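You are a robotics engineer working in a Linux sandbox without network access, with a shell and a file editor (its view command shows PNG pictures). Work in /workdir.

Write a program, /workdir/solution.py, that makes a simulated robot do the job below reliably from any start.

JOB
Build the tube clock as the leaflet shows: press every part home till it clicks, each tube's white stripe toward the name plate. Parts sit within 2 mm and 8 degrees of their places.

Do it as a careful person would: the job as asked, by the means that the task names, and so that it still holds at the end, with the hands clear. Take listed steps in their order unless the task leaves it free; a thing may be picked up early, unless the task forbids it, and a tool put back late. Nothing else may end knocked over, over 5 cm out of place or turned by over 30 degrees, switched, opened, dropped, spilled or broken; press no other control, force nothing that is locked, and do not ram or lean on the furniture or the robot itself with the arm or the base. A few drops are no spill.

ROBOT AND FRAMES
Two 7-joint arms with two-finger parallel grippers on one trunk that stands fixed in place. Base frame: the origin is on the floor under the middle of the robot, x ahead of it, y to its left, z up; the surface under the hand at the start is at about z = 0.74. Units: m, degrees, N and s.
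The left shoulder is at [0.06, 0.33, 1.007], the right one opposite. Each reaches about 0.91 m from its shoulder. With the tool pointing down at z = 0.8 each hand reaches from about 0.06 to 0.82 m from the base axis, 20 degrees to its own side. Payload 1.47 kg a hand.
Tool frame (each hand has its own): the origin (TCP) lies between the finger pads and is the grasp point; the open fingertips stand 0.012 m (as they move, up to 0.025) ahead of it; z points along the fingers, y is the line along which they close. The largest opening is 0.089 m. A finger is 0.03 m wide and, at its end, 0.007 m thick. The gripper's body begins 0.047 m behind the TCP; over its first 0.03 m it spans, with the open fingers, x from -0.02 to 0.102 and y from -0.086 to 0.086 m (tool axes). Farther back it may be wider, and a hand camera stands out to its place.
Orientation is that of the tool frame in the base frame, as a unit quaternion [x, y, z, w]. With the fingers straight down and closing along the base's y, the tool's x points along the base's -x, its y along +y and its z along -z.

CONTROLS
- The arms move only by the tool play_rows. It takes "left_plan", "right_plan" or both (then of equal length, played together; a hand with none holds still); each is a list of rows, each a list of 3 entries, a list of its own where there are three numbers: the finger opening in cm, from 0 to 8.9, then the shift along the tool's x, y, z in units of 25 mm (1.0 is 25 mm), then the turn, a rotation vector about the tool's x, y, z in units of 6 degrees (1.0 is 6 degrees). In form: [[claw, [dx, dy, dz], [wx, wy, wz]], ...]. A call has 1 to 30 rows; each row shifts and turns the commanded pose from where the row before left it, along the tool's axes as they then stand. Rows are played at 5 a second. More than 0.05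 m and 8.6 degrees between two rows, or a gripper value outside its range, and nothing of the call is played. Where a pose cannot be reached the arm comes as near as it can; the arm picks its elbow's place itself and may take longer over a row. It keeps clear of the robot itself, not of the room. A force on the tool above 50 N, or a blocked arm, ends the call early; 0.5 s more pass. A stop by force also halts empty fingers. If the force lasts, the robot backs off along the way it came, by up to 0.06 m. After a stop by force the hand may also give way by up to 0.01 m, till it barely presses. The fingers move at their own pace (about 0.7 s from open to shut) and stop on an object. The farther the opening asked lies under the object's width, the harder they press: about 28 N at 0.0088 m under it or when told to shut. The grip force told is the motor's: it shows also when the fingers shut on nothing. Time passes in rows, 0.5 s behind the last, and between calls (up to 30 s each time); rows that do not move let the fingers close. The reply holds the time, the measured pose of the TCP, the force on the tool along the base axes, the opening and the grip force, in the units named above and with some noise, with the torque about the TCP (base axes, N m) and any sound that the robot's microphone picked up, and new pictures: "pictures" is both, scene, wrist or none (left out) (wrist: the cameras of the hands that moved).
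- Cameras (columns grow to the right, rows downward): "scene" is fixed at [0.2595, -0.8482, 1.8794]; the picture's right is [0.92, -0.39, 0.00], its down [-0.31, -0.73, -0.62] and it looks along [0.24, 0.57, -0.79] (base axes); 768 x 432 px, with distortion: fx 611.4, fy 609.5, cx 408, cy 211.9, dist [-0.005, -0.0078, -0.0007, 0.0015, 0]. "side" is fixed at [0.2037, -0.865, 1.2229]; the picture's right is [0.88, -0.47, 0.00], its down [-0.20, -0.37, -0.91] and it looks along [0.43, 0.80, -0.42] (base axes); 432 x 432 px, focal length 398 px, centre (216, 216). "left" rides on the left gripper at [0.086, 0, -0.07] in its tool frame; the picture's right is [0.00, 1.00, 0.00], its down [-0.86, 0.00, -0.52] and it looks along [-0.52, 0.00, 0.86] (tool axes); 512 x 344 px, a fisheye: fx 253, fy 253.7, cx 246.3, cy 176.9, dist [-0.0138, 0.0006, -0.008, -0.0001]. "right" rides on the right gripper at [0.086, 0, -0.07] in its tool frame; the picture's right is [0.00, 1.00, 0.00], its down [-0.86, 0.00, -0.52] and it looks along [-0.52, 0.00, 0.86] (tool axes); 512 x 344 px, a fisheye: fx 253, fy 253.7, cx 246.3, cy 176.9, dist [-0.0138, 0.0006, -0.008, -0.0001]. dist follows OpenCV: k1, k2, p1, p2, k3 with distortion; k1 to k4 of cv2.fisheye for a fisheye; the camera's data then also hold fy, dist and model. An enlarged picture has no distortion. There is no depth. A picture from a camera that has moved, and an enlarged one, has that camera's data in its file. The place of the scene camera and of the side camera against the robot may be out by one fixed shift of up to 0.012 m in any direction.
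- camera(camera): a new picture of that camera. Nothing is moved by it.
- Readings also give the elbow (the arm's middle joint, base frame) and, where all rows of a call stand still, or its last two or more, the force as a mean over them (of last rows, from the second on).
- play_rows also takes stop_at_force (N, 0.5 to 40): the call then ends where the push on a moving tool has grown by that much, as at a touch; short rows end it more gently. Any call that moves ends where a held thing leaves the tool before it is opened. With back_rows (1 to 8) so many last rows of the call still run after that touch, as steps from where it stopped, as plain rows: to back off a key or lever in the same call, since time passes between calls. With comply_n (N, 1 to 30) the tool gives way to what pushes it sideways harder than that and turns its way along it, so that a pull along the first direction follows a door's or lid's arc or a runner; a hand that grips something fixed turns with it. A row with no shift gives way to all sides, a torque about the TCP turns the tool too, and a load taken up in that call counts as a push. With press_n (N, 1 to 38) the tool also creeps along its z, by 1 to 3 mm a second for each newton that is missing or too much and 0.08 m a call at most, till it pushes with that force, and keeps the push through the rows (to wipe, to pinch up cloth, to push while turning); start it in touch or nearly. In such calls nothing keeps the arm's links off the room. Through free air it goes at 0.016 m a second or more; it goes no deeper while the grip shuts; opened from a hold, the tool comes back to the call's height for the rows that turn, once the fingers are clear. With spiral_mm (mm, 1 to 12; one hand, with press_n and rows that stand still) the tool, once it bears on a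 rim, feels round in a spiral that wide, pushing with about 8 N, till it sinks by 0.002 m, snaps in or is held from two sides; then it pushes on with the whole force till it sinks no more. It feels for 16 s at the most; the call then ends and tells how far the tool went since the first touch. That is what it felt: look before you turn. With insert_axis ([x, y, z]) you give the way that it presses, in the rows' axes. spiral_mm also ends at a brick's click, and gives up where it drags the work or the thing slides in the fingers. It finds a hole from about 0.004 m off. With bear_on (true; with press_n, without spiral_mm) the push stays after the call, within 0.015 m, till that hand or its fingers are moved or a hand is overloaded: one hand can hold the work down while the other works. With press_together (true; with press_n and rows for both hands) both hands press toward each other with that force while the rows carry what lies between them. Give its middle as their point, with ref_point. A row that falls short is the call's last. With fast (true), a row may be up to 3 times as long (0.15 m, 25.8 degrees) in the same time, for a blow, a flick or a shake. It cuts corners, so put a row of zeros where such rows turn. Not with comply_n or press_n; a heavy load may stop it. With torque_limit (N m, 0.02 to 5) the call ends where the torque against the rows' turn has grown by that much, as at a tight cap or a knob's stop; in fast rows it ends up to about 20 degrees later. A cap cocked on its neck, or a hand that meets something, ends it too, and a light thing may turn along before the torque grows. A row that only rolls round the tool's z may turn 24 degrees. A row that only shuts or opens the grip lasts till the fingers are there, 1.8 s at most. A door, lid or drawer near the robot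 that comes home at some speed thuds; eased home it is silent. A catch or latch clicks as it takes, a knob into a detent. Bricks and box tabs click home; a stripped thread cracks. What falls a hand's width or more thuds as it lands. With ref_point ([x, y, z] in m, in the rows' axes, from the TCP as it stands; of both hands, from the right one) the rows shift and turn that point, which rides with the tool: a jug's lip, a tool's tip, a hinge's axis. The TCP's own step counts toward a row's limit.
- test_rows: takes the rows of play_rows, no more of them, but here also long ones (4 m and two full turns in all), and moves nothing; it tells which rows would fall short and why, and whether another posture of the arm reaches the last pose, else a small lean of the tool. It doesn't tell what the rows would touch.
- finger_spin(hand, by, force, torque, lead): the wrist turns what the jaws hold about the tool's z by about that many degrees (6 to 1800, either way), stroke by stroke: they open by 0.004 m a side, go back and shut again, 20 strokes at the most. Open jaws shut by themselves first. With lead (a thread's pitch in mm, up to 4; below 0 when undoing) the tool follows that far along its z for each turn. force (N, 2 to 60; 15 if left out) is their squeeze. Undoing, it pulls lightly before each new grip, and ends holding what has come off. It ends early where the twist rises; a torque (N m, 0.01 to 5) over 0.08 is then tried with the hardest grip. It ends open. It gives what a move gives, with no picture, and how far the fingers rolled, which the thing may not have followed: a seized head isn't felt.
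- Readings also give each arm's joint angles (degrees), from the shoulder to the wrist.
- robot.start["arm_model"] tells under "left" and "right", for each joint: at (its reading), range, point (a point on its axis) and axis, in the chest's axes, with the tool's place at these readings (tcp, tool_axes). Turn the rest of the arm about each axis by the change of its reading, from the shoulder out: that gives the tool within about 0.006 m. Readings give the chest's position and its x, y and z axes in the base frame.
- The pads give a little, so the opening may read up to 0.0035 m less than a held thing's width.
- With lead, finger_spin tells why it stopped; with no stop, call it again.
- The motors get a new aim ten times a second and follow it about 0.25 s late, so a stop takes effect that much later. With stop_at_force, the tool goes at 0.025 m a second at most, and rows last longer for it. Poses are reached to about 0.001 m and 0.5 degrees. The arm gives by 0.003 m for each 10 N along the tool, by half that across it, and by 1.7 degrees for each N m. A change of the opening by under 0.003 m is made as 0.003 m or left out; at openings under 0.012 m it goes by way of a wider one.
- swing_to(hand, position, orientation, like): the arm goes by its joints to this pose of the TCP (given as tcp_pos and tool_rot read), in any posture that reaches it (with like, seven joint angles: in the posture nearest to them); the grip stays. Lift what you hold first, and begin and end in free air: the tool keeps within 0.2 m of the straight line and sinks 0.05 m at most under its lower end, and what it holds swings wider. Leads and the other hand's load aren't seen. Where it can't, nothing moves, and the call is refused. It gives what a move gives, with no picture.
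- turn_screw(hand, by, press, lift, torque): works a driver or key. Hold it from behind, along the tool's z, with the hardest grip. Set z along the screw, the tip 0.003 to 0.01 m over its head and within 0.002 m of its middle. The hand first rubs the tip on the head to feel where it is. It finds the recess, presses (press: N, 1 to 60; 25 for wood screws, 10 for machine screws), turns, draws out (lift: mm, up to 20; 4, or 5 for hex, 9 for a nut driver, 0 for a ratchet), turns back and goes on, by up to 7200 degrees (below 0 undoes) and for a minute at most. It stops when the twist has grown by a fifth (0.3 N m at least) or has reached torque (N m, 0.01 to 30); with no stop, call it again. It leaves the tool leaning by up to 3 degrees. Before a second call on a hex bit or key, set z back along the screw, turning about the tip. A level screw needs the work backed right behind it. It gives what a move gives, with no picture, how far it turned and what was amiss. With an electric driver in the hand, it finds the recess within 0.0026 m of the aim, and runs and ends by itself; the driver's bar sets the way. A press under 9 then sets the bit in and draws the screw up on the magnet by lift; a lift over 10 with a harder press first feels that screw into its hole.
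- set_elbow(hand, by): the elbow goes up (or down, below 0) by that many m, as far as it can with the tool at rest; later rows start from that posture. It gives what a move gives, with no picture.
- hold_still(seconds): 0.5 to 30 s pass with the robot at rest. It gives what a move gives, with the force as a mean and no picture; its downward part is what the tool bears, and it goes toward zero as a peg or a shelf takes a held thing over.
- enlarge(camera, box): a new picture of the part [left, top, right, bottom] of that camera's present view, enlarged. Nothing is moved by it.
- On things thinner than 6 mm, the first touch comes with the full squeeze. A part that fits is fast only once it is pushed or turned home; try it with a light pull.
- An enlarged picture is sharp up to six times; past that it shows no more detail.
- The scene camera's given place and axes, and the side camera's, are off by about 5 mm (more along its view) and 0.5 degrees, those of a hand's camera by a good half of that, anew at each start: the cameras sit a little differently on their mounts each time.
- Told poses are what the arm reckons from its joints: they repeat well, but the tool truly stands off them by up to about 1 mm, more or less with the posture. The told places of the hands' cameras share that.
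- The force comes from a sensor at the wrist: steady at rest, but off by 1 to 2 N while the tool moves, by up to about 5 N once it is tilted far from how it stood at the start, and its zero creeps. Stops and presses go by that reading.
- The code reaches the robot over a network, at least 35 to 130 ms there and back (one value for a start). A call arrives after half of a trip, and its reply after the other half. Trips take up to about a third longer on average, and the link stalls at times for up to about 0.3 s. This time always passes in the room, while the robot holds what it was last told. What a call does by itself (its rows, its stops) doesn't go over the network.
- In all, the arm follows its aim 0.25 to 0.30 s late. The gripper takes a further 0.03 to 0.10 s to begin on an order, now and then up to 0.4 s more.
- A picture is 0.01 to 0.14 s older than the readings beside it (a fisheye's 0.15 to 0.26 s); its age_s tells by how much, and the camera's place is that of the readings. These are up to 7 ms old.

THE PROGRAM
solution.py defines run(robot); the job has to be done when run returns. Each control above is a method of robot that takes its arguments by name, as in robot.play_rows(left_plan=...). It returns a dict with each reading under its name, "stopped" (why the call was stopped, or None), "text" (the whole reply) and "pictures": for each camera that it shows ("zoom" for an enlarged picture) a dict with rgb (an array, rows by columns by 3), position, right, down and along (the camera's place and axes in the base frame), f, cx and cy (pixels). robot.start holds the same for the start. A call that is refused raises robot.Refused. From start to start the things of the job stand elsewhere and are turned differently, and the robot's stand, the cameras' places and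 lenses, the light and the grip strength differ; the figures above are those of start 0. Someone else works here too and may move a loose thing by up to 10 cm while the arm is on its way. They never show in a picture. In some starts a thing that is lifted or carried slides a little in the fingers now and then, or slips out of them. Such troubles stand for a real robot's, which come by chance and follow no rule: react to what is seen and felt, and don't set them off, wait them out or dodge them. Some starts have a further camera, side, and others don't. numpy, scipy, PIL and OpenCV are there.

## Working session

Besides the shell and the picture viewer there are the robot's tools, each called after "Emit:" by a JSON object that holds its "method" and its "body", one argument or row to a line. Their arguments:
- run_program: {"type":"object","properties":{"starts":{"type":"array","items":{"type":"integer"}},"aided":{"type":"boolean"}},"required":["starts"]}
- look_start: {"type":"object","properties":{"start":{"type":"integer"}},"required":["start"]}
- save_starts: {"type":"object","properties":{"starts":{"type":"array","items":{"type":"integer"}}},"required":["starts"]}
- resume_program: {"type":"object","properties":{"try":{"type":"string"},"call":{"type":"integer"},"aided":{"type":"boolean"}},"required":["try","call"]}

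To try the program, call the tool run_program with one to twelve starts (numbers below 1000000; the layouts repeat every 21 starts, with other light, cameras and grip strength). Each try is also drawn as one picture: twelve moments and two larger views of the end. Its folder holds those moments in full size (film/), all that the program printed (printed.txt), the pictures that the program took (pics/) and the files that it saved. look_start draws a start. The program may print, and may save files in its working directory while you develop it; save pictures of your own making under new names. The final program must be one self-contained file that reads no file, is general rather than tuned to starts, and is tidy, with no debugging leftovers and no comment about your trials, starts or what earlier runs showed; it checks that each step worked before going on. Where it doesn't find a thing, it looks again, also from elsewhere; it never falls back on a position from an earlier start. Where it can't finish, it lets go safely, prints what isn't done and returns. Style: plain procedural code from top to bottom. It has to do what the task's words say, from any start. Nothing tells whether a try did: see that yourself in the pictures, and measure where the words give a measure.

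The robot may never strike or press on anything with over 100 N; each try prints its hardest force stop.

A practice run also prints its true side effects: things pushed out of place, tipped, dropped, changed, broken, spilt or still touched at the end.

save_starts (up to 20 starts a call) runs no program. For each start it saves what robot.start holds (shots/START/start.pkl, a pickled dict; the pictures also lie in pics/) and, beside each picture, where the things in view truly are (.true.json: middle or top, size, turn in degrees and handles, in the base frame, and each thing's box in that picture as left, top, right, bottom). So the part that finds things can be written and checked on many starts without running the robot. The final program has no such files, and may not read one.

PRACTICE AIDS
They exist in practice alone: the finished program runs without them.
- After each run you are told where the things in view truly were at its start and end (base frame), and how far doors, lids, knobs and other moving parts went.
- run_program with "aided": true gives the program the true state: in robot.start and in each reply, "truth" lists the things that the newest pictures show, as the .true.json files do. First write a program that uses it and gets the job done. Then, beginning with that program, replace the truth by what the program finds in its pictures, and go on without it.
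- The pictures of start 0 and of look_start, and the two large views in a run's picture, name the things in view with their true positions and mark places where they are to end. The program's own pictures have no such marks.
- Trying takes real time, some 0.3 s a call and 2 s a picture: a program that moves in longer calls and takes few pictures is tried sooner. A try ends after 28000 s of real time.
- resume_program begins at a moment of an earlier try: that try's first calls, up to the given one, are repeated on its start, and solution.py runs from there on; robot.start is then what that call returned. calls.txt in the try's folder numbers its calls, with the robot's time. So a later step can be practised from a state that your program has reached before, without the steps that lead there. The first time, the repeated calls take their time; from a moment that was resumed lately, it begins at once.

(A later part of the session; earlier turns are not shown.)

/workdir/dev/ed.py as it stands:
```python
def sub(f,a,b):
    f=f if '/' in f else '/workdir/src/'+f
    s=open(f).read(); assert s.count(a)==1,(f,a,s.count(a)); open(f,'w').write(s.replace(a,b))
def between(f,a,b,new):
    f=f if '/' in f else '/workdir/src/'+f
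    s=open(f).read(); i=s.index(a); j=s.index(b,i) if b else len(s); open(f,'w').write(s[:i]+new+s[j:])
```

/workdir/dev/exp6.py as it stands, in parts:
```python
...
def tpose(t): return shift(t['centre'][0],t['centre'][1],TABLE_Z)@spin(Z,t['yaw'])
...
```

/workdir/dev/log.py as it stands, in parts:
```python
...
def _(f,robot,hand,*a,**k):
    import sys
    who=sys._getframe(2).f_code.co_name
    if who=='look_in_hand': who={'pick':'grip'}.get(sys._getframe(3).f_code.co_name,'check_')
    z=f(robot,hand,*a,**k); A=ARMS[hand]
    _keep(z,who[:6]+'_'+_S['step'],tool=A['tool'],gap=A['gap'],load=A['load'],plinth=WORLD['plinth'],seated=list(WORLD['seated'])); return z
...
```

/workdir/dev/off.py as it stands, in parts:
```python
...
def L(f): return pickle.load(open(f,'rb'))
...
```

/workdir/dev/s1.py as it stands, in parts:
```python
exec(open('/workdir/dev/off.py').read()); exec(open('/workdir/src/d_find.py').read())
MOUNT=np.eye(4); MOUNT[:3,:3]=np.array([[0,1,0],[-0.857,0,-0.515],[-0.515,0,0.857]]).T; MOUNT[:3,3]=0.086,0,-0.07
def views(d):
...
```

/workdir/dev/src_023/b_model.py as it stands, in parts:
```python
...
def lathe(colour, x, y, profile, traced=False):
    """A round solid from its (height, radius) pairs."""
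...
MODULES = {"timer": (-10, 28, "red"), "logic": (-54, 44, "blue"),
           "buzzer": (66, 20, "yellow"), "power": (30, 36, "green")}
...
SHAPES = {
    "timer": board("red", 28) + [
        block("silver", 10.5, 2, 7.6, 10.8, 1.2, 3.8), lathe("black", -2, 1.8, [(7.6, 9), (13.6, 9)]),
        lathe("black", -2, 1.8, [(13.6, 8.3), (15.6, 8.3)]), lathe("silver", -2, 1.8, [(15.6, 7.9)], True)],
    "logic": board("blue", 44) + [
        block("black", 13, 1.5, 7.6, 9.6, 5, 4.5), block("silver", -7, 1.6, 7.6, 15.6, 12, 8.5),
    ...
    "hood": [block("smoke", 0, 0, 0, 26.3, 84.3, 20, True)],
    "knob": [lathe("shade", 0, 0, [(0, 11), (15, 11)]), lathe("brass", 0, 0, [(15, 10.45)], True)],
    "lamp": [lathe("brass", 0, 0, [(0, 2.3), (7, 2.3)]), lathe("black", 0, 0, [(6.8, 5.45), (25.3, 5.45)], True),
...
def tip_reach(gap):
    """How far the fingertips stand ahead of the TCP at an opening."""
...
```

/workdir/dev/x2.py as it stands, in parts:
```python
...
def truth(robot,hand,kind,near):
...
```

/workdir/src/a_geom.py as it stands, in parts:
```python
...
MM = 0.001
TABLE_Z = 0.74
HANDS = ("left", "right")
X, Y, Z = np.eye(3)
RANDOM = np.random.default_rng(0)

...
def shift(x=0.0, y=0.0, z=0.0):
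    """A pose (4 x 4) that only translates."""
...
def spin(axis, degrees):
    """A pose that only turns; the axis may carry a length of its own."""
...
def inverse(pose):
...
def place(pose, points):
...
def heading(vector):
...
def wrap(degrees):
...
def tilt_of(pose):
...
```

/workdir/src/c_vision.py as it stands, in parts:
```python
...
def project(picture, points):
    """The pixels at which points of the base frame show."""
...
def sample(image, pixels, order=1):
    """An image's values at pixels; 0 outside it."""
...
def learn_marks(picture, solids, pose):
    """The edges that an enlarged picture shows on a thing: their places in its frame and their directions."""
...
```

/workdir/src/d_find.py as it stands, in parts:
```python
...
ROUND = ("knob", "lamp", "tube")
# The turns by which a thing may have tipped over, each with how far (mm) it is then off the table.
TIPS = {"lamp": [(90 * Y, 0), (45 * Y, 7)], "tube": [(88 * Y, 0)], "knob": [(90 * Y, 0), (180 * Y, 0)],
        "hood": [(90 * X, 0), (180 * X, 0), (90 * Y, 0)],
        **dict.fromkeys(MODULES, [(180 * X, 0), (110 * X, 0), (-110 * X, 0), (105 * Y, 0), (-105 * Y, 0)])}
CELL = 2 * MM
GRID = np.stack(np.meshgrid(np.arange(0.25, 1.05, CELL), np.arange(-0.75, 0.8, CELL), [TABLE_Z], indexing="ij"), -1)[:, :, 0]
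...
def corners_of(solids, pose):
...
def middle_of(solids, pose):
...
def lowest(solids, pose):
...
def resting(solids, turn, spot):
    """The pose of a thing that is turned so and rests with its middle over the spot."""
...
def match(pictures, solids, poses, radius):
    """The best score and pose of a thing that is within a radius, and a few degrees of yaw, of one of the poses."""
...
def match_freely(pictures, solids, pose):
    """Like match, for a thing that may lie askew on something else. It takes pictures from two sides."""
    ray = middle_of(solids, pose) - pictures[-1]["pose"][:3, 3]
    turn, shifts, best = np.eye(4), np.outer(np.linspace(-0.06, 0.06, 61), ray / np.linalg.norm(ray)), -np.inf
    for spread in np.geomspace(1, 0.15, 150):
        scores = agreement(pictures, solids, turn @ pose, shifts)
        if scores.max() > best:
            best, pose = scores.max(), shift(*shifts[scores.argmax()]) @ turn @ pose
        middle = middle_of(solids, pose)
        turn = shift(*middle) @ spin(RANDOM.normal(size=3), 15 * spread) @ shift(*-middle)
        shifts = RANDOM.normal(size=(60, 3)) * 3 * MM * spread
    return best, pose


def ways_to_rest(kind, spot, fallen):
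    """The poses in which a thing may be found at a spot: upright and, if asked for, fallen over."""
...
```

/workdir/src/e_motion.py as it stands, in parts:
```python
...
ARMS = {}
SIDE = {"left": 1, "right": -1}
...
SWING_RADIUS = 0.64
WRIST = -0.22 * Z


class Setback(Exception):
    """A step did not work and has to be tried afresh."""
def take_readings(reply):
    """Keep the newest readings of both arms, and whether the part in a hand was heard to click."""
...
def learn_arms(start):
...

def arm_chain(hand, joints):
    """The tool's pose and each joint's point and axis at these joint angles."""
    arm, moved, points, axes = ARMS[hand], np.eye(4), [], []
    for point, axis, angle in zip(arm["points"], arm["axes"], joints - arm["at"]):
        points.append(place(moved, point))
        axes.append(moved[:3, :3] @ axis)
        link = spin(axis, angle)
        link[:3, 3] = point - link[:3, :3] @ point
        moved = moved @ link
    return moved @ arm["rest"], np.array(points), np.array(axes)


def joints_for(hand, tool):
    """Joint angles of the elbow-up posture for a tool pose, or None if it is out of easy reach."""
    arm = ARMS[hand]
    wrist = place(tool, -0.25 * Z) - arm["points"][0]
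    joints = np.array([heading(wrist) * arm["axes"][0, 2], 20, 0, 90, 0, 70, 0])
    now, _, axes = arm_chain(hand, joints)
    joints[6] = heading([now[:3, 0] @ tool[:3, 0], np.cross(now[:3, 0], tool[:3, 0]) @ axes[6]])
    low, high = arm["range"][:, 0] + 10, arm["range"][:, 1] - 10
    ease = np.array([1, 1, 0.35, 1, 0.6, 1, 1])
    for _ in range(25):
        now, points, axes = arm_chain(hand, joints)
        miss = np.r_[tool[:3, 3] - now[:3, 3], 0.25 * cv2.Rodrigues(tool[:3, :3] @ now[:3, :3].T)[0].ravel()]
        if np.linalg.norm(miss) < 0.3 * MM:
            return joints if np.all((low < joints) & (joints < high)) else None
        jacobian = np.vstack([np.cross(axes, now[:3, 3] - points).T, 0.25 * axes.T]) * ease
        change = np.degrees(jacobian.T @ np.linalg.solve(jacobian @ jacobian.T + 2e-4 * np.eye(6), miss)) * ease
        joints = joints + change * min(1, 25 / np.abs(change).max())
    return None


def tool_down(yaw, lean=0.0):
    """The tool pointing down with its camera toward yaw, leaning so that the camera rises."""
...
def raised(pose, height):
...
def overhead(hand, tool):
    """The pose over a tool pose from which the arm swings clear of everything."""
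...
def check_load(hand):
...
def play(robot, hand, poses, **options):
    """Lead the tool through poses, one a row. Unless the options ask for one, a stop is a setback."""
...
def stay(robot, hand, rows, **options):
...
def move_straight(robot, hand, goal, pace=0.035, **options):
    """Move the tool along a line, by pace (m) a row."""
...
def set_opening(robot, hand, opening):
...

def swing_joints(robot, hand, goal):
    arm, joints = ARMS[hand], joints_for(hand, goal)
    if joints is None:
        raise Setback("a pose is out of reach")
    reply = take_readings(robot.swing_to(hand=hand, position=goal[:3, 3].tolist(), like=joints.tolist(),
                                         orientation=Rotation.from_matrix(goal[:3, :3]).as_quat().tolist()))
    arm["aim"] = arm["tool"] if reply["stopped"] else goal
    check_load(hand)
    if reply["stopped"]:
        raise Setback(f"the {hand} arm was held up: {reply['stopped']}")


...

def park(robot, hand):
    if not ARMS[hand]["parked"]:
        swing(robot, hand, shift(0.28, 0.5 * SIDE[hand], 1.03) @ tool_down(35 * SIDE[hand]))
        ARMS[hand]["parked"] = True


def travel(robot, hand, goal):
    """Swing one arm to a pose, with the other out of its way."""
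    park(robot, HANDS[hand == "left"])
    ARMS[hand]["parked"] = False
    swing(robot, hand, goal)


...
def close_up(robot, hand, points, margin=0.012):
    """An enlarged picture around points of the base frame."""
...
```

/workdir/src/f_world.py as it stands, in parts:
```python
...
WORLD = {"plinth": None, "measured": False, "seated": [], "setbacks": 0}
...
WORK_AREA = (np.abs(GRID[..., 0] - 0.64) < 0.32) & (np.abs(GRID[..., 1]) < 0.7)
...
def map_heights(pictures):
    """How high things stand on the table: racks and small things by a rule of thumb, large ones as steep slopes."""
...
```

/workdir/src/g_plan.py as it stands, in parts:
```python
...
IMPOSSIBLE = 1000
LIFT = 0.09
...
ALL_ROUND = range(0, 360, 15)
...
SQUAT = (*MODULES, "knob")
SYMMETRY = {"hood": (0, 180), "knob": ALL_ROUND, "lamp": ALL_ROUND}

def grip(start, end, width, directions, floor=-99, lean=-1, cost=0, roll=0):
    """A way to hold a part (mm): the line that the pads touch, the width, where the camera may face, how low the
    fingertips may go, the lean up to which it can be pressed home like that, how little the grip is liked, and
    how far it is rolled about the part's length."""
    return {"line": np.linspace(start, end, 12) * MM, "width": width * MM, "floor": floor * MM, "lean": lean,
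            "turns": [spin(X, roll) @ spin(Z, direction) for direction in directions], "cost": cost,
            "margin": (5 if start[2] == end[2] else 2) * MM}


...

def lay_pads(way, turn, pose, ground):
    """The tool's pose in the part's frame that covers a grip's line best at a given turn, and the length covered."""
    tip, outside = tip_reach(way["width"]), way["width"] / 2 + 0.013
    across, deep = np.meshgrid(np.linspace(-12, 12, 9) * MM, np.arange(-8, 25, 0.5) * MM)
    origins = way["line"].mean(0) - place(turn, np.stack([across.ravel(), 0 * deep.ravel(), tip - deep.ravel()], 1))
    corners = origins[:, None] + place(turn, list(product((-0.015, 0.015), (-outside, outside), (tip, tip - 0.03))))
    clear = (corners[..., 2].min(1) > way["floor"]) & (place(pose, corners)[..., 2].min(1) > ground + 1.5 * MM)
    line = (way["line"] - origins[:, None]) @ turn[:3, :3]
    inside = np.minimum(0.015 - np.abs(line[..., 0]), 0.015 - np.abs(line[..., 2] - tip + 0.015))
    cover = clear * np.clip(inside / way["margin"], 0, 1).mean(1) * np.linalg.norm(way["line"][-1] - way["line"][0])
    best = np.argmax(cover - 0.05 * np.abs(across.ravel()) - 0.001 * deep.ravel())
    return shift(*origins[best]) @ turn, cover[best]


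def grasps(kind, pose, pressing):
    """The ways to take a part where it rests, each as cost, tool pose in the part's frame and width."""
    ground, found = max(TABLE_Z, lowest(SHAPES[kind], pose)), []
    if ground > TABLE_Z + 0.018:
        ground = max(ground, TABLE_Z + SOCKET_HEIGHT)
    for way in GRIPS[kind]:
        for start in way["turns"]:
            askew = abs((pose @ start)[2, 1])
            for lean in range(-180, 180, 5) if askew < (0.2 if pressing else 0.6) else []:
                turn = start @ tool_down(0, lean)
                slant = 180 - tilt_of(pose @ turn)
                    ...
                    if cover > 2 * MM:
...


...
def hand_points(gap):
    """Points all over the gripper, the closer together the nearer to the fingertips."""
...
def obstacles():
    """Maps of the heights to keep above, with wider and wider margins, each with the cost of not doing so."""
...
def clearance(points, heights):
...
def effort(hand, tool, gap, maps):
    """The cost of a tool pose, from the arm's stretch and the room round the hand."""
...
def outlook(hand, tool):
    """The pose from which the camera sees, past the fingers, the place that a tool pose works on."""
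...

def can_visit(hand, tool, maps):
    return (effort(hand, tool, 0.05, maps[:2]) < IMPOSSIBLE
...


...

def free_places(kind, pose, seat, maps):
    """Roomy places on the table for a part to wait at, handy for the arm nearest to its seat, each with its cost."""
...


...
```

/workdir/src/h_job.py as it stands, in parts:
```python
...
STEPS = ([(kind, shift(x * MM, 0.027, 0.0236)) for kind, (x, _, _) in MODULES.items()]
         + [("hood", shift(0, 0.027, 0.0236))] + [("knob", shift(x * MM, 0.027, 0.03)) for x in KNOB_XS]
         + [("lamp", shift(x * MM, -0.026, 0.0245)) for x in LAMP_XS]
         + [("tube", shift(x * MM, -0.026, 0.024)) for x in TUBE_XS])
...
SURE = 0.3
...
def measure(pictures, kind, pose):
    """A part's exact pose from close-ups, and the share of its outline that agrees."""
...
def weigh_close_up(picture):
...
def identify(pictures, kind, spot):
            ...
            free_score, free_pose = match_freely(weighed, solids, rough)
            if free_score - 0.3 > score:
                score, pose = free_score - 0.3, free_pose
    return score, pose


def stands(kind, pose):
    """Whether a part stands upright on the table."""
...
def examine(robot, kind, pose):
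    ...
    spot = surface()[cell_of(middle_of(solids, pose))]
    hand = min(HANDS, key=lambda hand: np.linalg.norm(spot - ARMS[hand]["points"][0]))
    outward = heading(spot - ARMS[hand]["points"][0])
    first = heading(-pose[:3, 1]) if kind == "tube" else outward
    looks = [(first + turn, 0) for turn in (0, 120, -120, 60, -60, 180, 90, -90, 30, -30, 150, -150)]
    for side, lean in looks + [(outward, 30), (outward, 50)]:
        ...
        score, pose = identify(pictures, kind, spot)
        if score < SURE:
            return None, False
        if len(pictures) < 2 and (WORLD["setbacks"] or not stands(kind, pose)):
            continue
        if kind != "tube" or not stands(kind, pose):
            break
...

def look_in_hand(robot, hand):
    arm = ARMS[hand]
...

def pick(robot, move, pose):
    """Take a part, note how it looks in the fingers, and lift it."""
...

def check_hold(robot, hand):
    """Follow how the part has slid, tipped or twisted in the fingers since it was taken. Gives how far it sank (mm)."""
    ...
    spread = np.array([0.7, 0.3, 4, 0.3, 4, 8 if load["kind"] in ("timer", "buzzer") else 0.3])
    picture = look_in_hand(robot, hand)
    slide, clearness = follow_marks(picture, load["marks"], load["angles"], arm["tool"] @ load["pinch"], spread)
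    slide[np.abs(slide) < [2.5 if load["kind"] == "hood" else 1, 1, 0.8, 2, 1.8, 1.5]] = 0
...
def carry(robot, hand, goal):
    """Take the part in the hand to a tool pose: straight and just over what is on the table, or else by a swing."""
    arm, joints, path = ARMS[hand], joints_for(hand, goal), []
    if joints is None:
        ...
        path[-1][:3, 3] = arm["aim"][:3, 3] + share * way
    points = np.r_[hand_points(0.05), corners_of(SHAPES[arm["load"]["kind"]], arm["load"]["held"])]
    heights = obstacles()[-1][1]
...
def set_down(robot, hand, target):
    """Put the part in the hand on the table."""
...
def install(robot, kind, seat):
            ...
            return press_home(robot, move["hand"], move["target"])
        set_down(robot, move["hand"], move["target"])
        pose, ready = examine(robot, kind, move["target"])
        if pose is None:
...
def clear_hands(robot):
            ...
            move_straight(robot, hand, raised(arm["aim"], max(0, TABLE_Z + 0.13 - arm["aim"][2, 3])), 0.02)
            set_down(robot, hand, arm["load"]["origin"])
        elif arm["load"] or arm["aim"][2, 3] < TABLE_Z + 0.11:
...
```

View /workdir/v/a.png

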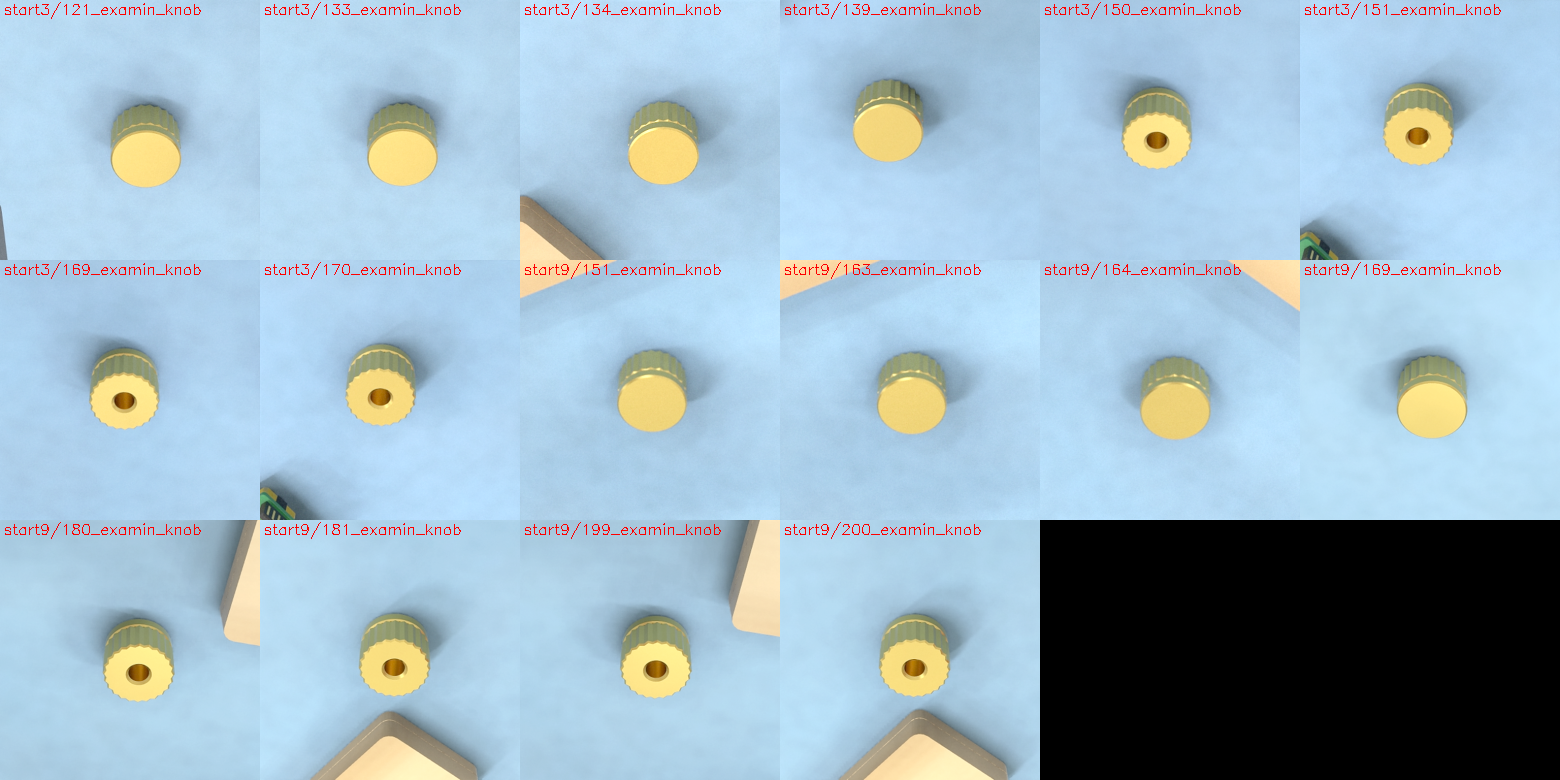

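```bash
cd /workdir; cp -r src dev/src_024; cat > dev/e30.py <<'E'
exec(open('/workdir/dev/ed.py').read())
sub('a_geom.py','HANDS = ("left", "right")\n','HANDS = ("left", "right")\nOTHER = {"left": "right", "right": "left"}\n')
sub('b_model.py','''    "knob": [lathe("shade", 0, 0, [(0, 11), (15, 11)]), lathe("brass", 0, 0, [(15, 10.45)], True)],''',
'''    "knob": [lathe("brass", 0, 0, [(0, 10.45)], True), lathe("shade", 0, 0, [(0, 11), (15, 11)]),
             lathe("brass", 0, 0, [(15, 10.45)], True)],''')
sub('d_find.py','''"knob": [(90 * Y, 0), (180 * Y, 0)],
        "hood": [(90 * X, 0), (180 * X, 0), (90 * Y, 0)],''','''"knob": [(90 * Y, 0)],
        "hood": [(90 * X, 0), (180 * X, 0)],''')
sub('d_find.py','''    return best, pose


def ways_to_rest''','''    return best, shift(z=max(0, TABLE_Z - lowest(solids, pose))) @ pose


def ways_to_rest''')
s=open('/workdir/src/d_find.py').read().rstrip('\n')
s+='''


def knob_by_bore(pictures, pose):
    """A knob's pose, end for end as the dark bore in its foot tells, judged by the end that shows best."""
    ends = pose, pose @ shift(z=0.015) @ spin(Y, 180)

    def facing(view):
        camera = place(inverse(ends[view[1]]), view[0]["pose"][:3, 3])
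        return -camera[2] / np.linalg.norm(camera)

    picture, end = max(product(pictures, (0, 1)), key=facing)
    middle, ring = (np.median(sample(picture["layers"][1], project(picture, place(ends[end], circle))))
                    for _, circle, _ in (lathe("brass", 0, 0, [(0, radius)]) for radius in (1.5, 7)))
    return ends[end if middle < 0.75 * ring else 1 - end]


'''
open('/workdir/src/d_find.py','w').write(s)

sub('e_motion.py','''            return joints if np.all''','''            joints[6] = wrap(joints[6])
            return joints if np.all''')
between('e_motion.py','def swing_joints','def park','''def joint_path(hand, goal):
    """Poses on a straight line to a goal, along which the tool turns as the joints would turn it."""
    arm, joints, path = ARMS[hand], joints_for(hand, goal), []
    if joints is None:
        raise Setback("a pose is out of reach")
    way, turning = (goal - arm["aim"])[:3, 3], joints - arm["joints"]
    for share in np.linspace(0, 1, int(max(np.linalg.norm(way) / 0.03, np.abs(turning).sum() / 7)) + 2):
        path.append(arm_chain(hand, arm["joints"] + share * turning)[0])
        path[-1][:3, 3] = arm["aim"][:3, 3] + share * way
    return path


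def swing(robot, hand, goal):
    """Take the tool to a pose in free air, by way of the poses overhead."""
    arm, over = ARMS[hand], overhead(hand, goal)
    if not np.allclose(overhead(hand, arm["aim"]), arm["aim"], atol=2 * MM):
        move_straight(robot, hand, overhead(hand, arm["aim"]))
    path = joint_path(hand, over)
    try:
        reply = take_readings(robot.swing_to(hand=hand, position=over[:3, 3].tolist(), like=joints_for(hand, over).tolist(),
                                             orientation=Rotation.from_matrix(over[:3, :3]).as_quat().tolist()))
    except robot.Refused:
        reply = play(robot, hand, path + [over])
    arm["aim"] = arm["tool"] if reply["stopped"] else over
    check_load(hand)
    if reply["stopped"]:
        raise Setback(f"the {hand} arm was held up: {reply['stopped']}")
    if not np.allclose(over, goal):
        move_straight(robot, hand, goal)


''')
sub('e_motion.py','HANDS[hand == "left"]','OTHER[hand]')

between('g_plan.py','def grip(','def lay_pads','''def grip(start, end, width, directions, floor=-99, ceiling=999, lean=-1, cost=0, roll=0):
    """A way to hold a part, in mm and degrees in its own frame.

    start, end: the line that the pads touch. directions: where the hand's camera may face.
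    floor, ceiling: the heights between which the fingers stay. lean: the most at which it can still be pressed home.
    cost: how little the grip is liked. roll: how far it is turned about the part's length."""
    return {"line": np.linspace(start, end, 12) * MM, "width": width * MM, "span": np.array([floor, ceiling]) * MM,
            "turns": [spin(X, roll) @ spin(Z, direction) for direction in directions], "lean": lean, "cost": cost,
            "margin": (5 if start[2] == end[2] else 2) * MM}


def module_grips(kind, x, y, width, top):
    return [grip((x, y, 7.6), (x, y, top), width, (0, 180), floor=8.5, lean=10),
            grip((-6, 0, 6.8), (6, 0, 6.8), 23, (0, 180), cost=5),
            grip((0, -6, 6.8), (0, 6, 6.8), MODULES[kind][1], (90, 270), cost=5)]


GRIPS = {
    "timer": module_grips("timer", -2, 1.8, 18, 13.6), "logic": module_grips("logic", -7, 1.6, 17, 15.6),
    "buzzer": module_grips("buzzer", 0, 2, 16, 16.5), "power": module_grips("power", -6, 1.5, 17, 18),
    "hood": [grip((0, 0, 4), (0, 0, 26), 40, (0, 180), floor=4, lean=10)],
    "knob": [grip((0, 0, 0), (0, 0, 15), 22, ALL_ROUND, lean=20)],
    "lamp": [grip((0, 0, 9), (0, 0, 25), 11, ALL_ROUND, floor=9, lean=60),
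             grip((0, 0, 7), (0, 0, 25), 11, ALL_ROUND, floor=1.5, lean=60, cost=5),
             grip((0, 0, 26), (0, 0, 39), 8, ALL_ROUND, floor=26, lean=60, cost=25)],
    # The glass has twelve facets, and sits best in the fingers when held across two of them.
    "tube": [grip((0, 0, 28), (0, 0, 54), 18.5, range(15, 360, 30), floor=28, lean=20),
             grip((0, 0, 28), (0, 0, 54), 18.5, (0, 180), floor=28, cost=3)],
}
# Grips that leave the top of a part free for the other hand, whose fingertips stay above HEAD_FLOOR.
FOOT_GRIPS = {
    **dict.fromkeys(MODULES, [grip((0, 0, 0), (0, 0, 6), 20.6, (0, 180), ceiling=5.8)]),
    "knob": [grip((0, 0, 0), (0, 0, 7), 22, range(0, 360, 30), ceiling=6.3)],
    "hood": [grip((x, 0, 2), (x, 0, 26), 40, (0, 180), cost=30) for x in (-50, 50)]
    + [grip((x, -20, 13), (x, 20, 13), 26.3, (0, 180), cost=30, roll=90) for x in (-75, 75)],
}
HEAD_FLOOR = 9 * MM
MEETING = shift(0.48, 0, 1.1)


''')
sub('g_plan.py','''    clear = (corners[..., 2].min(1) > way["floor"]) & (place(pose, corners)[..., 2].min(1) > ground + 1.5 * MM)
''','''    floor, ceiling = way["span"]
    clear = ((floor < corners[..., 2]) & (corners[..., 2] < ceiling) & (place(pose, corners)[..., 2] > ground + 1.5 * MM)).all(1)
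''')
sub('g_plan.py','''def grasps(kind, pose, pressing):
    """The ways to take a part where it rests, each as cost, tool pose in the part's frame and width."""
    ground, found = max(TABLE_Z, lowest(SHAPES[kind], pose)), []
''','''def grasps(kind, pose, aim):
    """The ways to take a part where it rests, each as cost, tool pose in the part's frame and width."""
    ground, pressing, found = max(TABLE_Z, lowest(SHAPES[kind], pose)), aim == "seat", []
''')
sub('g_plan.py','''    for way in GRIPS[kind]:
''','''    for way in ([] if aim == "hand over" else GRIPS[kind]) + FOOT_GRIPS.get(kind, []) * (tilt_of(pose) > 45):
''')
between('g_plan.py','def can_visit','def free_places','''def can_reach(hand, tool, maps):
    """Whether the arm gets to a pose with its wrist joint clear of the table and what stands on it."""
    joints = joints_for(hand, tool)
    return joints is not None and clearance(arm_chain(hand, joints)[1][5] + WRIST_UNDERSIDE, maps[0][1]) > 0


def can_visit(hand, tool, maps):
    return (effort(hand, tool, 0.05, maps[:2]) < IMPOSSIBLE
            and all(can_reach(hand, pose, maps) for pose in (tool, overhead(hand, tool))))


def can_work(hand, tool, maps):
    return can_visit(hand, outlook(hand, tool), maps) and all(can_reach(hand, raised(tool, up), maps) for up in (0, LIFT))


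def head_grasp(kind):
    """The grasp by which a hand takes a part over from the other, and its width."""
    way = GRIPS[kind][0]
    return shift(*way["line"][0, :2], HEAD_FLOOR + tip_reach(way["width"])) @ tool_down(0), way["width"]


def meeting(hand, kind, grasp):
    """A pose in which a hand can offer a part to the other, or None."""
    second, turn = head_grasp(kind)[0], np.eye(4)
    ways = [(grasp - second)[:3, 2], grasp[:3, 0]]
    turn[:3, :3] = Rotation.align_vectors([-SIDE[hand] * Y, Z], ways, weights=[100, 1])[0].as_matrix()
    for roll in 0, 45, -45, 90, -90, 135, -135, 180:
        pose = MEETING @ spin(Y, roll) @ turn
        if all(joints_for(holder, pose @ hold @ shift(z=-back)) is not None
               for holder, hold in ((hand, grasp), (OTHER[hand], second)) for back in (0, LIFT)):
            return pose
    return None


def attitude(kind, pose, grasp, aim):
    """How a part is let go at the origin, for each of the aims: "seat", "upright", "hand over" and "as it lies"."""
    if aim == "as it lies":
        return resting(SHAPES[kind], pose, np.zeros(3))
    if aim == "upright" and tilt_of(pose) > 45 and kind in SQUAT:
        lean = heading([-grasp[2, 2], grasp[2, 0]])
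        return resting(SHAPES[kind], grasp @ spin(Y, -np.clip(lean, -25, 25)) @ inverse(grasp), np.zeros(3))
    return np.eye(4)


def best_move(kind, pose, aim, places, maps):
    """The cheapest way to carry a part to one of the places, which come with costs of their own, or None."""
    least, move, passing = IMPOSSIBLE, None, aim == "hand over"
    for cost, grasp, width in grasps(kind, pose, aim) if places else []:
        turn = attitude(kind, pose, grasp, aim)
        letting_go = turn @ (head_grasp(kind)[0] if passing else grasp)
        slant = 180 - tilt_of(letting_go)
        if aim != "seat":
            cost += 0.005 * slant ** 2
        for hand in HANDS if cost < least and slant < 62 else []:
            # After setbacks chance has a say, so that the same way is not tried over and over.
            taking = cost + effort(hand, pose @ grasp, width + 0.012, maps) + 6 * WORLD["setbacks"] * RANDOM.random()
            if taking >= least:
                continue
            placer = OTHER[hand] if passing else hand
            totals = np.array([taking + extra + effort(placer, at @ letting_go, width + 0.006, maps) for extra, at in places])
            if totals.min() >= least or not can_work(hand, pose @ grasp, maps) or passing and meeting(hand, kind, grasp) is None:
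                continue
            for k in totals.argsort()[:6]:
                if totals[k] < least and can_work(placer, places[k][1] @ letting_go, maps):
                    least = totals[k] - 1
                    move = {"hand": hand, "kind": kind, "grasp": grasp, "width": width, "aim": aim, "target": places[k][1] @ turn}
    return move


''')
between('g_plan.py','def free_places',None,'''def free_places(kind, pose, hand, maps):
    """Roomy places on the table for a part to wait at, handy for an arm, each with its cost."""
    room = CELL * cv2.distanceTransform((maps[0][1] <= np.float32(TABLE_Z)).astype(np.uint8), cv2.DIST_L2, 3)
    needed = max(0.03, np.linalg.norm(np.ptp(corners_of(SHAPES[kind], np.eye(4)), axis=0)) / 2)
    stretch = np.linalg.norm((GRID - ARMS[hand]["points"][0])[..., :2], axis=-1)
    cost = (500 * np.maximum(0, needed + 0.05 - room) + 400 * np.maximum(0, np.abs(stretch - 0.5) - 0.1)
            + 20 * np.linalg.norm(GRID - pose[:3, 3], axis=-1))
    cost[(room < needed) | (GRID[..., 0] < 0.37 + needed) | ~WORK_AREA] = IMPOSSIBLE
    spots = []
    while len(spots) < 5 and cost.min() < IMPOSSIBLE:
        spots.append((cost.min(), GRID[np.unravel_index(cost.argmin(), cost.shape)]))
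        cost[np.linalg.norm(GRID - spots[-1][1], axis=-1) < 0.12] = IMPOSSIBLE
    return [(cost, shift(*spot) @ spin(Z, yaw)) for cost, spot in spots for yaw in range(0, 360, 30)]


def plan_move(kind, pose, seat, ready):
    """The next move for a part: to its seat if it is ready and that can be done, else to a better place on the table."""
    maps, hand = obstacles(), nearest_hand(seat[:3, 3])
    seats = [(0, seat @ spin(Z, yaw)) for yaw in SYMMETRY.get(kind, (0,))] if ready else []
    handy, lying = free_places(kind, pose, hand, maps), resting(SHAPES[kind], pose, np.zeros(3))
    anywhere = handy + [(cost + 30, at) for cost, at in free_places(kind, pose, OTHER[hand], maps)]
    for aim, places in ("seat", seats), ("upright", handy), ("hand over", anywhere):
        move = best_move(kind, pose, aim, places, maps)
        if not move and places and tilt_of(pose) > 70:
            onward = (entry for entry in handy if best_move(kind, entry[1] @ lying, aim, places, maps))
            move = best_move(kind, pose, "as it lies", list(islice(onward, 6)), maps)
        if move:
            return move
    raise Setback(f"there is no way to take the {kind}")


''')
sub('e_motion.py','WRIST = -0.22 * Z\n','WRIST = -0.22 * Z\nWRIST_UNDERSIDE = 0.045 * np.array(list(product((-1, 0, 1), (-1, 0, 1), [-1])))\n')
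sub('e_motion.py','def arm_chain(','''def nearest_hand(point):
    return min(HANDS, key=lambda hand: np.linalg.norm(point - ARMS[hand]["points"][0]))


def arm_chain(''')

sub('h_job.py','''            if free_score - 0.3 > score:
                score, pose = free_score - 0.3, free_pose
    return score, pose
''','''            if free_score - 0.4 > score:
                score, pose = free_score - 0.4, free_pose
    if kind == "knob":
        pose = knob_by_bore(pictures, pose)
    if kind in ROUND and tilt_of(pose) > 1:
        pose = pose @ spin(Z, heading(pose[2, :2]))
    return score, pose
''')
sub('h_job.py','''    hand = min(HANDS, key=lambda hand: np.linalg.norm(spot - ARMS[hand]["points"][0]))
''','''    hand = nearest_hand(spot)
''')
sub('h_job.py','''    first = heading(-pose[:3, 1]) if kind == "tube" else outward
''','''    first = (heading(-pose[:3, 1]) if kind == "tube" else outward) + 75 * max(0, WORLD["setbacks"] - 1)
''')
sub('h_job.py','''        if score < SURE:
            return None, False
        if len(pictures) < 2 and (WORLD["setbacks"] or not stands(kind, pose)):
            continue
''','''        again = len(pictures) < 2 and (WORLD["setbacks"] or not stands(kind, pose))
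        if score < (0 if again and WORLD["setbacks"] else SURE):
            return None, False
        if again:
            continue
''')
between('h_job.py','def pick(','def check_hold','''def take_hold(robot, move, pose):
    """Shut the fingers on a part, and note how it looks in them."""
    hand, kind, grasp, width = (move[key] for key in ("hand", "kind", "grasp", "width"))
    arm = ARMS[hand]
    set_opening(robot, hand, 0)
    if abs(arm["gap"] - width + 0.5 * MM) > (3 * MM if move["aim"] == "seat" else min(9 * MM, 0.5 * width)):
        raise Setback(f"the fingers did not get the {kind}")
    x, _, z = (inverse(arm["tool"]) @ pose @ grasp)[:3, 3]
    held = shift(x, 0, z) @ inverse(grasp)
    pinch = shift(*place(arm["tool"], (tip_reach(width) - 0.006) * Z)) @ spin(Z, heading(arm["tool"][:3, 1]) + 90)
    picture = close_up(robot, hand, corners_of(SHAPES[kind], arm["tool"] @ held), 0.015)
    points, angles = learn_marks(picture, SHAPES[kind], arm["tool"] @ held)
    if len(points) < 30:
        raise Setback(f"the {kind} does not show in the fingers")
    arm["load"] = dict(move, width=arm["gap"], held=held, taken=held, clicked=False, pinch=inverse(arm["tool"]) @ pinch,
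                       marks=place(inverse(pinch) @ arm["tool"] @ held, points), angles=angles)


def pick(robot, move, pose):
    """Make sure that a part is still in its place, take it and lift it."""
    hand, kind, grasp = move["hand"], move["kind"], move["grasp"]
    arm, solids = ARMS[hand], SHAPES[kind]
    travel(robot, hand, outlook(hand, pose @ grasp))
    set_opening(robot, hand, move["width"] + 0.012)
    picture = close_up(robot, hand, corners_of(solids, pose))
    score, rough = match([weigh_close_up(picture)], solids, [pose], 0.004)
    if score < SURE:
        raise Setback(f"the {kind} has moved")
    pose, _ = measure([picture], kind, shift(*middle_of(solids, rough) - middle_of(solids, pose)) @ pose)
    goal = pose @ grasp
    move_straight(robot, hand, raised(goal, LIFT))
    move_straight(robot, hand, raised(goal, 0.04))
    move_straight(robot, hand, goal, 0.01, stop_at_force=4)
    if arm["tool"][2, 3] > goal[2, 3] + 2.5 * MM:
        raise Setback(f"the fingers met something at the {kind}")
    take_hold(robot, dict(move, refuge=pose), pose)
    if kind in ("lamp", "tube") and 10 < tilt_of(pose) < 70:
        move_straight(robot, hand, shift(*0.025 * pose[:3, 2]) @ arm["aim"], 0.005)
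    move_straight(robot, hand, raised(arm["aim"], goal[2, 3] + LIFT - arm["aim"][2, 3]), 0.02)


def hand_over(robot, move):
    """Pass a fallen part from the hand that holds its foot to the other hand. Gives the move that is left."""
    giver, taker, pose = move["hand"], OTHER[move["hand"]], meeting(move["hand"], move["kind"], move["grasp"])
    grasp, width = head_grasp(move["kind"])
    onward = dict(move, hand=taker, grasp=grasp, width=width, refuge=move["target"])
    travel(robot, giver, pose @ move["grasp"])
    ARMS[taker]["parked"] = False
    try:
        swing(robot, taker, pose @ grasp @ shift(z=-LIFT))
        set_opening(robot, taker, width + 0.014)
        move_straight(robot, taker, pose @ grasp, 0.01, stop_at_force=4)
        take_hold(robot, onward, pose)
    finally:
        idle = giver if ARMS[taker]["load"] else taker
        ARMS[idle]["load"] = None
        set_opening(robot, idle, width + 0.016)
        move_straight(robot, idle, ARMS[idle]["aim"] @ shift(z=-LIFT), 0.015)
        park(robot, idle)
    return onward


''')
between('h_job.py','def look_in_hand','def take_hold','')
sub('h_job.py','''    picture = look_in_hand(robot, hand)
''','''    picture = close_up(robot, hand, corners_of(SHAPES[load["kind"]], arm["tool"] @ load["taken"]), 0.015)
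''')
between('h_job.py','''    arm, joints, path = ARMS[hand], joints_for(hand, goal), []''','''    points = np.r_[hand_points(0.05)''','''    arm, path = ARMS[hand], joint_path(hand, goal)
''')
sub('h_job.py','''        set_down(robot, move["hand"], move["target"])
''','''        if move["aim"] == "hand over":
            move = hand_over(robot, move)
        set_down(robot, move["hand"], move["target"])
''')
sub('h_job.py','arm["load"]["origin"]','arm["load"]["refuge"]')
sub('/workdir/dev/log.py','''    if who=='look_in_hand': who={'pick':'grip'}.get(sys._getframe(3).f_code.co_name,'check_')
''','''    who={'take_hold':'grip'}.get(who,who)
''')
E
python3 dev/e30.py && dev/build.sh && cat dev/off.py dev/s1.py | head -60; ls dev
```

```text
1431 solution.py
import glob,pickle,sys,time
for f in ('a_geom','b_model','c_vision'): exec(open(f'/workdir/src/{f}.py').read())
np.set_printoptions(precision=2,suppress=True,linewidth=160)
def L(f): return pickle.load(open(f,'rb'))
KIND={'clock plinth':'plinth','logic module':'logic','timer module':'timer','power module':'power','buzzer module':'buzzer','smoked hood':'hood','brass knob':'knob','dot lamp':'lamp','glow tube':'tube'}
def tpose(t): return shift(t['centre'][0],t['centre'][1],TABLE_Z)@spin(Z,t['yaw'])
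def prep(z,mount=np.eye(4)):
    z=dict(z,pose=camera_pose(z)@mount); z['mount']=z['pose']
    z['layers']=cv2.split(cv2.GaussianBlur(z['rgb'].astype(np.float32),(0,0),0.8))
    z['free']=np.ones(z['rgb'].shape[:2],np.uint8)
    return z
def show(z,solids,pose,half=None,size=400,text='',found=True):
    c=project(z,place(pose,np.concatenate([s[1] for s in solids])))
    m=(c.min(0)+c.max(0))/2; half=half or (c.max(0)-c.min(0)).max()*0.6+5
    k=size/2/half
    A=np.array([[k,0,size/2-k*m[0]],[0,k,size/2-k*m[1]]])
    im=cv2.warpAffine(z['rgb'],A,(size,size),flags=cv2.INTER_CUBIC)
    im=np.clip(im*(200/np.percentile(im,97)),0,255).astype(np.uint8)[...,::-1].copy()
    for i,(_,V,tr) in enumerate(solids):
        P,n=outline(z,V,pose); uv=project(z,place(pose,P))
        lab=draw_solids(z,solids,pose,z['free'].shape)
        for u in uv[sample(lab,uv-1.5*n,0)==i+1]@A[:,:2].T+A[:,2]: cv2.circle(im,tuple(np.round(u*16).astype(int)),16,(0,255,0) if tr else (255,0,255),-1,cv2.LINE_AA,4)
    cv2.putText(im,text,(3,14),0,0.45,(0,255,255),1)
    return im
def sheet(ims,cols,out):
    H,W=ims[0].shape[:2]; rows=(len(ims)+cols-1)//cols
    M=np.zeros((rows*H,cols*W,3),np.uint8)
    for k,i in enumerate(ims): M[k//cols*H:k//cols*H+H,k%cols*W:k%cols*W+W]=i
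    cv2.imwrite('/workdir/v/'+out+'.png',M)
exec(open('/workdir/dev/off.py').read()); exec(open('/workdir/src/d_find.py').read())
MOUNT=np.eye(4); MOUNT[:3,:3]=np.array([[0,1,0],[-0.857,0,-0.515],[-0.515,0,0.857]]).T; MOUNT[:3,3]=0.086,0,-0.07
def views(d):
    out=[]
    for f in sorted(glob.glob(d+'/sv_*.pkl')):
        z=prep(L(f)); tool=z['pose']@inverse(MOUNT)
        free=draw_solids(z,hand_solids(0.0887)[:7],tool,z['free'].shape)==0
        v,u=np.indices(free.shape); free&=np.hypot(u-z['cx'],v-z['cy'])<1.0*z['f']
        z['free']=cv2.erode(free.astype(np.uint8),np.ones((15,15),np.uint8),borderValue=0)
        out.append(weigh_colours(z))
    return out
if __name__=='__main__':
  V=views('runs/010_start36'); z=V[3]; print([table_colour(v) for v in V])
  ims=[z['rgb'][...,::-1]*(0.4+0.6*z['free'][...,None])]+[np.dstack([(z['evidence'][LAYER[c]]+2)*72]*3) for c in ('table','wood','black','brass','orange','smoke','beige','blue')]
  sheet([i.astype(np.uint8) for i in ims],3,'a')
a1.py
all.py
b1.py
build.sh
c1.py
col.pkl
col.py
dl.sh
drop.py
e0.pkl
e30.py
ed.py
embed.py
exp1.py
exp2.py
exp3.py
exp4.py
exp5.py
exp6.py
fits.pkl
g1.py
h1.py
h2.py
h3.py
h4.py
hold.py
judge.py
k2.py
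k3.py
kin.py
lib0.py
log.py
meas.py
mont.py
mounts.pkl
o1.py
o2.py
o3.py
o4.py
off.py
p1.py
p2p.py
pairs.pkl
pairs.py
r1.py
s1.py
s2.py
s3.py
s4.py
skip.py
sq.py
src_023
src_024
state.py
sum.sh
t1.py
t2.py
t3.py
t4.py
t5.py
t6.py
t7.py
t8.py
t9.py
v.py
w1.py
w2.py
x1.py
x2.py
```

```bash
cd /workdir; cat > dev/p2.py <<'E'
exec(open('/workdir/dev/s1.py').read().split("if __name__")[0])
for f in ('e_motion','f_world','g_plan','h_job'): exec(open(f'/workdir/src/{f}.py').read())
d=sys.argv[1]; rng=np.random.default_rng(int(sys.argv[2]))
st=L(d+'/start.pkl'); learn_arms(st); V=views(d); T=L(d+'/truth.pkl')
WORLD.update(plinth=tpose([t for t in T if 'plinth' in t['name']][0]),seated=[],finds={})
map_heights(V)
room=CELL*cv2.distanceTransform((obstacles()[0][1]<=np.float32(TABLE_Z)).astype(np.uint8),cv2.DIST_L2,3)
for kind in sys.argv[3:] or TIPS:
    seat=[s for k,s in STEPS if k==kind][0]
    c=GRID[(room>(0.09 if kind=='hood' else 0.045))&(GRID[...,0]>0.38)&(GRID[...,0]<0.88)&(np.abs(GRID[...,1])<0.55)]
    for tip,h in TIPS[kind]+([(180*Y,0)] if kind=='knob' else []):
        if h: continue
        out='%s %s:'%(kind,tip.astype(int))
        for n in range(4):
            spot=c[rng.integers(len(c))]; P=resting(SHAPES[kind],spin(Z,rng.uniform(0,360))@spin(tip,1),spot); t0=time.time()
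            out+=' | %.2f,%.2f'%tuple(spot[:2])
            for k in range(5):
                try: m=plan_move(kind,P,WORLD['plinth']@seat,tilt_of(P)<1 or kind=='lamp')
                except Setback as e: out+=' FAIL'; break
                out+=' %s-%s%.0f'%(m['hand'][0],m['aim'][0],180-tilt_of(P@m['grasp']))
                if m['aim']=='seat': break
                P=m['target']
                if m['aim']=='upright': P=resting(SHAPES[kind],spin(Z,heading(P[:3,0])),middle_of(SHAPES[kind],P)*[1,1,0]+TABLE_Z*Z)
            if time.time()-t0>6: out+=' (%.0fs)'%(time.time()-t0)
        print(out,flush=True)
E
ls -d runs/010*; (python3 dev/p2.py runs/010_start36 1 timer logic hood > /tmp/a.txt 2>&1 &  python3 dev/p2.py runs/010_start36 2 knob tube lamp buzzer > /tmp/b.txt 2>&1; wait); cat /tmp/a.txt /tmp/b.txt
```

```text
runs/010_start22
runs/010_start27
runs/010_start31
runs/010_start33
runs/010_start34
runs/010_start35
runs/010_start36
runs/010_start39
runs/010_start40
Traceback (most recent call last):
  File "/workdir/dev/p2.py", line 18, in <module>
    try: m=plan_move(kind,P,WORLD['plinth']@seat,tilt_of(P)<1 or kind=='lamp')
           ~~~~~~~~~^^^^^^^^^^^^^^^^^^^^^^^^^^^^^^^^^^^^^^^^^^^^^^^^^^^^^^^^^^
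  File "<string>", line 216, in plan_move
  File "<string>", line 172, in best_move
  File "<string>", line 72, in grasps
TypeError: can't multiply sequence by non-int of type 'numpy.bool'
Traceback (most recent call last):
  File "/workdir/dev/p2.py", line 18, in <module>
    try: m=plan_move(kind,P,WORLD['plinth']@seat,tilt_of(P)<1 or kind=='lamp')
           ~~~~~~~~~^^^^^^^^^^^^^^^^^^^^^^^^^^^^^^^^^^^^^^^^^^^^^^^^^^^^^^^^^^
  File "<string>", line 216, in plan_move
  File "<string>", line 172, in best_move
  File "<string>", line 72, in grasps
TypeError: can't multiply sequence by non-int of type 'numpy.bool'
```

```bash
cd /workdir; python3 - <<'E'
exec(open('/workdir/dev/ed.py').read())
sub('g_plan.py','''    for way in ([] if aim == "hand over" else GRIPS[kind]) + FOOT_GRIPS.get(kind, []) * (tilt_of(pose) > 45):
''','''    by_foot = FOOT_GRIPS.get(kind, []) if tilt_of(pose) > 45 else []
    for way in by_foot if aim == "hand over" else GRIPS[kind] + by_foot:
''')
E
(python3 dev/p2.py runs/010_start36 1 timer logic hood > /tmp/a.txt 2>&1 &  python3 dev/p2.py runs/010_start36 2 knob tube lamp buzzer > /tmp/b.txt 2>&1; wait); cat /tmp/a.txt /tmp/b.txt
```

```text
timer [180   0   0]: | 0.60,0.31 l-h0 r-s0 (8s) | 0.62,0.34 l-h0 r-s0 (8s) | 0.77,0.04 l-h35 r-s0 (8s) | 0.85,0.27 l-h30 r-s0 (8s)
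timer [110   0   0]: | 0.53,0.27 FAIL (11s) | 0.77,-0.46 FAIL (9s) | 0.43,0.44 FAIL (10s) | 0.40,0.36 FAIL (10s)
timer [-110    0    0]: | 0.76,0.08 FAIL (11s) | 0.55,0.55 FAIL (13s) | 0.45,0.47 FAIL (12s) | 0.60,-0.53 FAIL (15s)
timer [  0 105   0]: | 0.81,0.39 FAIL (17s) | 0.49,0.36 l-h20 r-s0 (16s) | 0.41,0.48 l-h20 r-s0 (16s) | 0.53,-0.32 r-h20 r-s0 (14s)
timer [   0 -105    0]: | 0.74,-0.09 r-h20 r-s0 (14s) | 0.85,0.41 l-h25 r-s0 (15s) | 0.83,-0.53 FAIL (14s) | 0.53,0.17 l-h20 r-s0 (15s)
logic [180   0   0]: | 0.58,-0.38 r-h0 r-s0 (7s) | 0.62,0.41 l-h0 r-s0 (7s) | 0.60,-0.32 r-h0 r-s0 (8s) | 0.75,0.16 l-h10 r-s0 (7s)
logic [110   0   0]: | 0.59,-0.33 FAIL (9s) | 0.41,-0.51 FAIL (9s) | 0.57,-0.55 FAIL (9s) | 0.41,0.51 FAIL (10s)
logic [-110    0    0]: | 0.50,-0.28 FAIL (10s) | 0.67,-0.52 FAIL (9s) | 0.66,-0.51 FAIL (9s) | 0.62,0.47 FAIL (11s)
logic [  0 105   0]: | 0.41,-0.50 r-u45 r-s0 | 0.46,-0.50 r-u45 r-s0 | 0.74,0.42 l-a5 l-u45 r-s0 | 0.75,0.04 l-a35 r-u20 r-s0
logic [   0 -105    0]: | 0.56,-0.46 r-u20 r-s0 | 0.48,-0.55 r-u20 r-s0 | 0.70,0.33 l-u20 r-s0 | 0.78,-0.49 r-a15 r-u20 r-s0
hood [90  0  0]: | 0.68,0.54 l-h0 r-s0 (6s) | 0.60,0.36 l-h0 r-s0 | 0.60,0.35 l-h0 r-s0 | 0.71,0.42 l-h0 r-s0 (7s)
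hood [180   0   0]: | 0.64,0.48 l-h0 r-s0 (6s) | 0.58,0.51 l-h0 r-s0 | 0.87,-0.50 FAIL (11s) | 0.87,0.39 l-h25 r-s0 (6s)
knob [ 0 90  0]: | 0.77,0.52 l-a15 l-u55 r-s0 (7s) | 0.52,-0.46 r-u42 r-s0 | 0.59,0.34 l-u55 r-s0 | 0.43,0.02 r-u55 r-s0
knob [  0 180   0]: | 0.87,0.44 l-h40 r-s0 (35s) | 0.48,0.53 l-h0 r-s0 (36s) | 0.49,-0.50 r-h0 r-s0 (43s) | 0.70,-0.50 r-h0 r-s0 (37s)
tube [ 0 88  0]: | 0.74,0.11 r-u48 r-s0 | 0.59,-0.36 r-u48 r-s0 | 0.50,0.53 l-u38 r-s0 | 0.69,-0.16 r-u48 r-s0
lamp [ 0 90  0]: | 0.57,-0.46 r-s55 | 0.57,-0.48 r-s55 | 0.66,0.41 l-a0 r-s50 | 0.62,-0.47 r-s40
buzzer [180   0   0]: | 0.86,0.41 l-h40 r-s0 (7s) | 0.55,0.33 l-h0 r-s0 (7s) | 0.65,0.50 l-h0 r-s0 (7s) | 0.71,-0.17 r-h0 r-s0 (7s)
buzzer [110   0   0]: | 0.85,0.33 FAIL (10s) | 0.49,-0.28 FAIL (9s) | 0.61,0.51 FAIL (10s) | 0.78,-0.25 FAIL (9s)
buzzer [-110    0    0]: | 0.67,-0.01 FAIL (10s) | 0.62,0.46 FAIL (10s) | 0.49,0.23 FAIL (10s) | 0.59,-0.37 FAIL (9s)
buzzer [  0 105   0]: | 0.42,0.02 l-h20 r-s0 (15s) | 0.77,0.12 r-a45 r-h20 r-s0 (29s) | 0.69,-0.19 r-a0 r-h20 r-s0 (30s) | 0.55,0.28 l-h20 r-s0 (19s)
buzzer [   0 -105    0]: | 0.52,0.19 l-h20 r-s0 (19s) | 0.43,0.44 l-h20 r-s0 (17s) | 0.66,0.36 l-h20 r-s0 (16s) | 0.60,0.30 l-h20 r-s0 (16s)
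```

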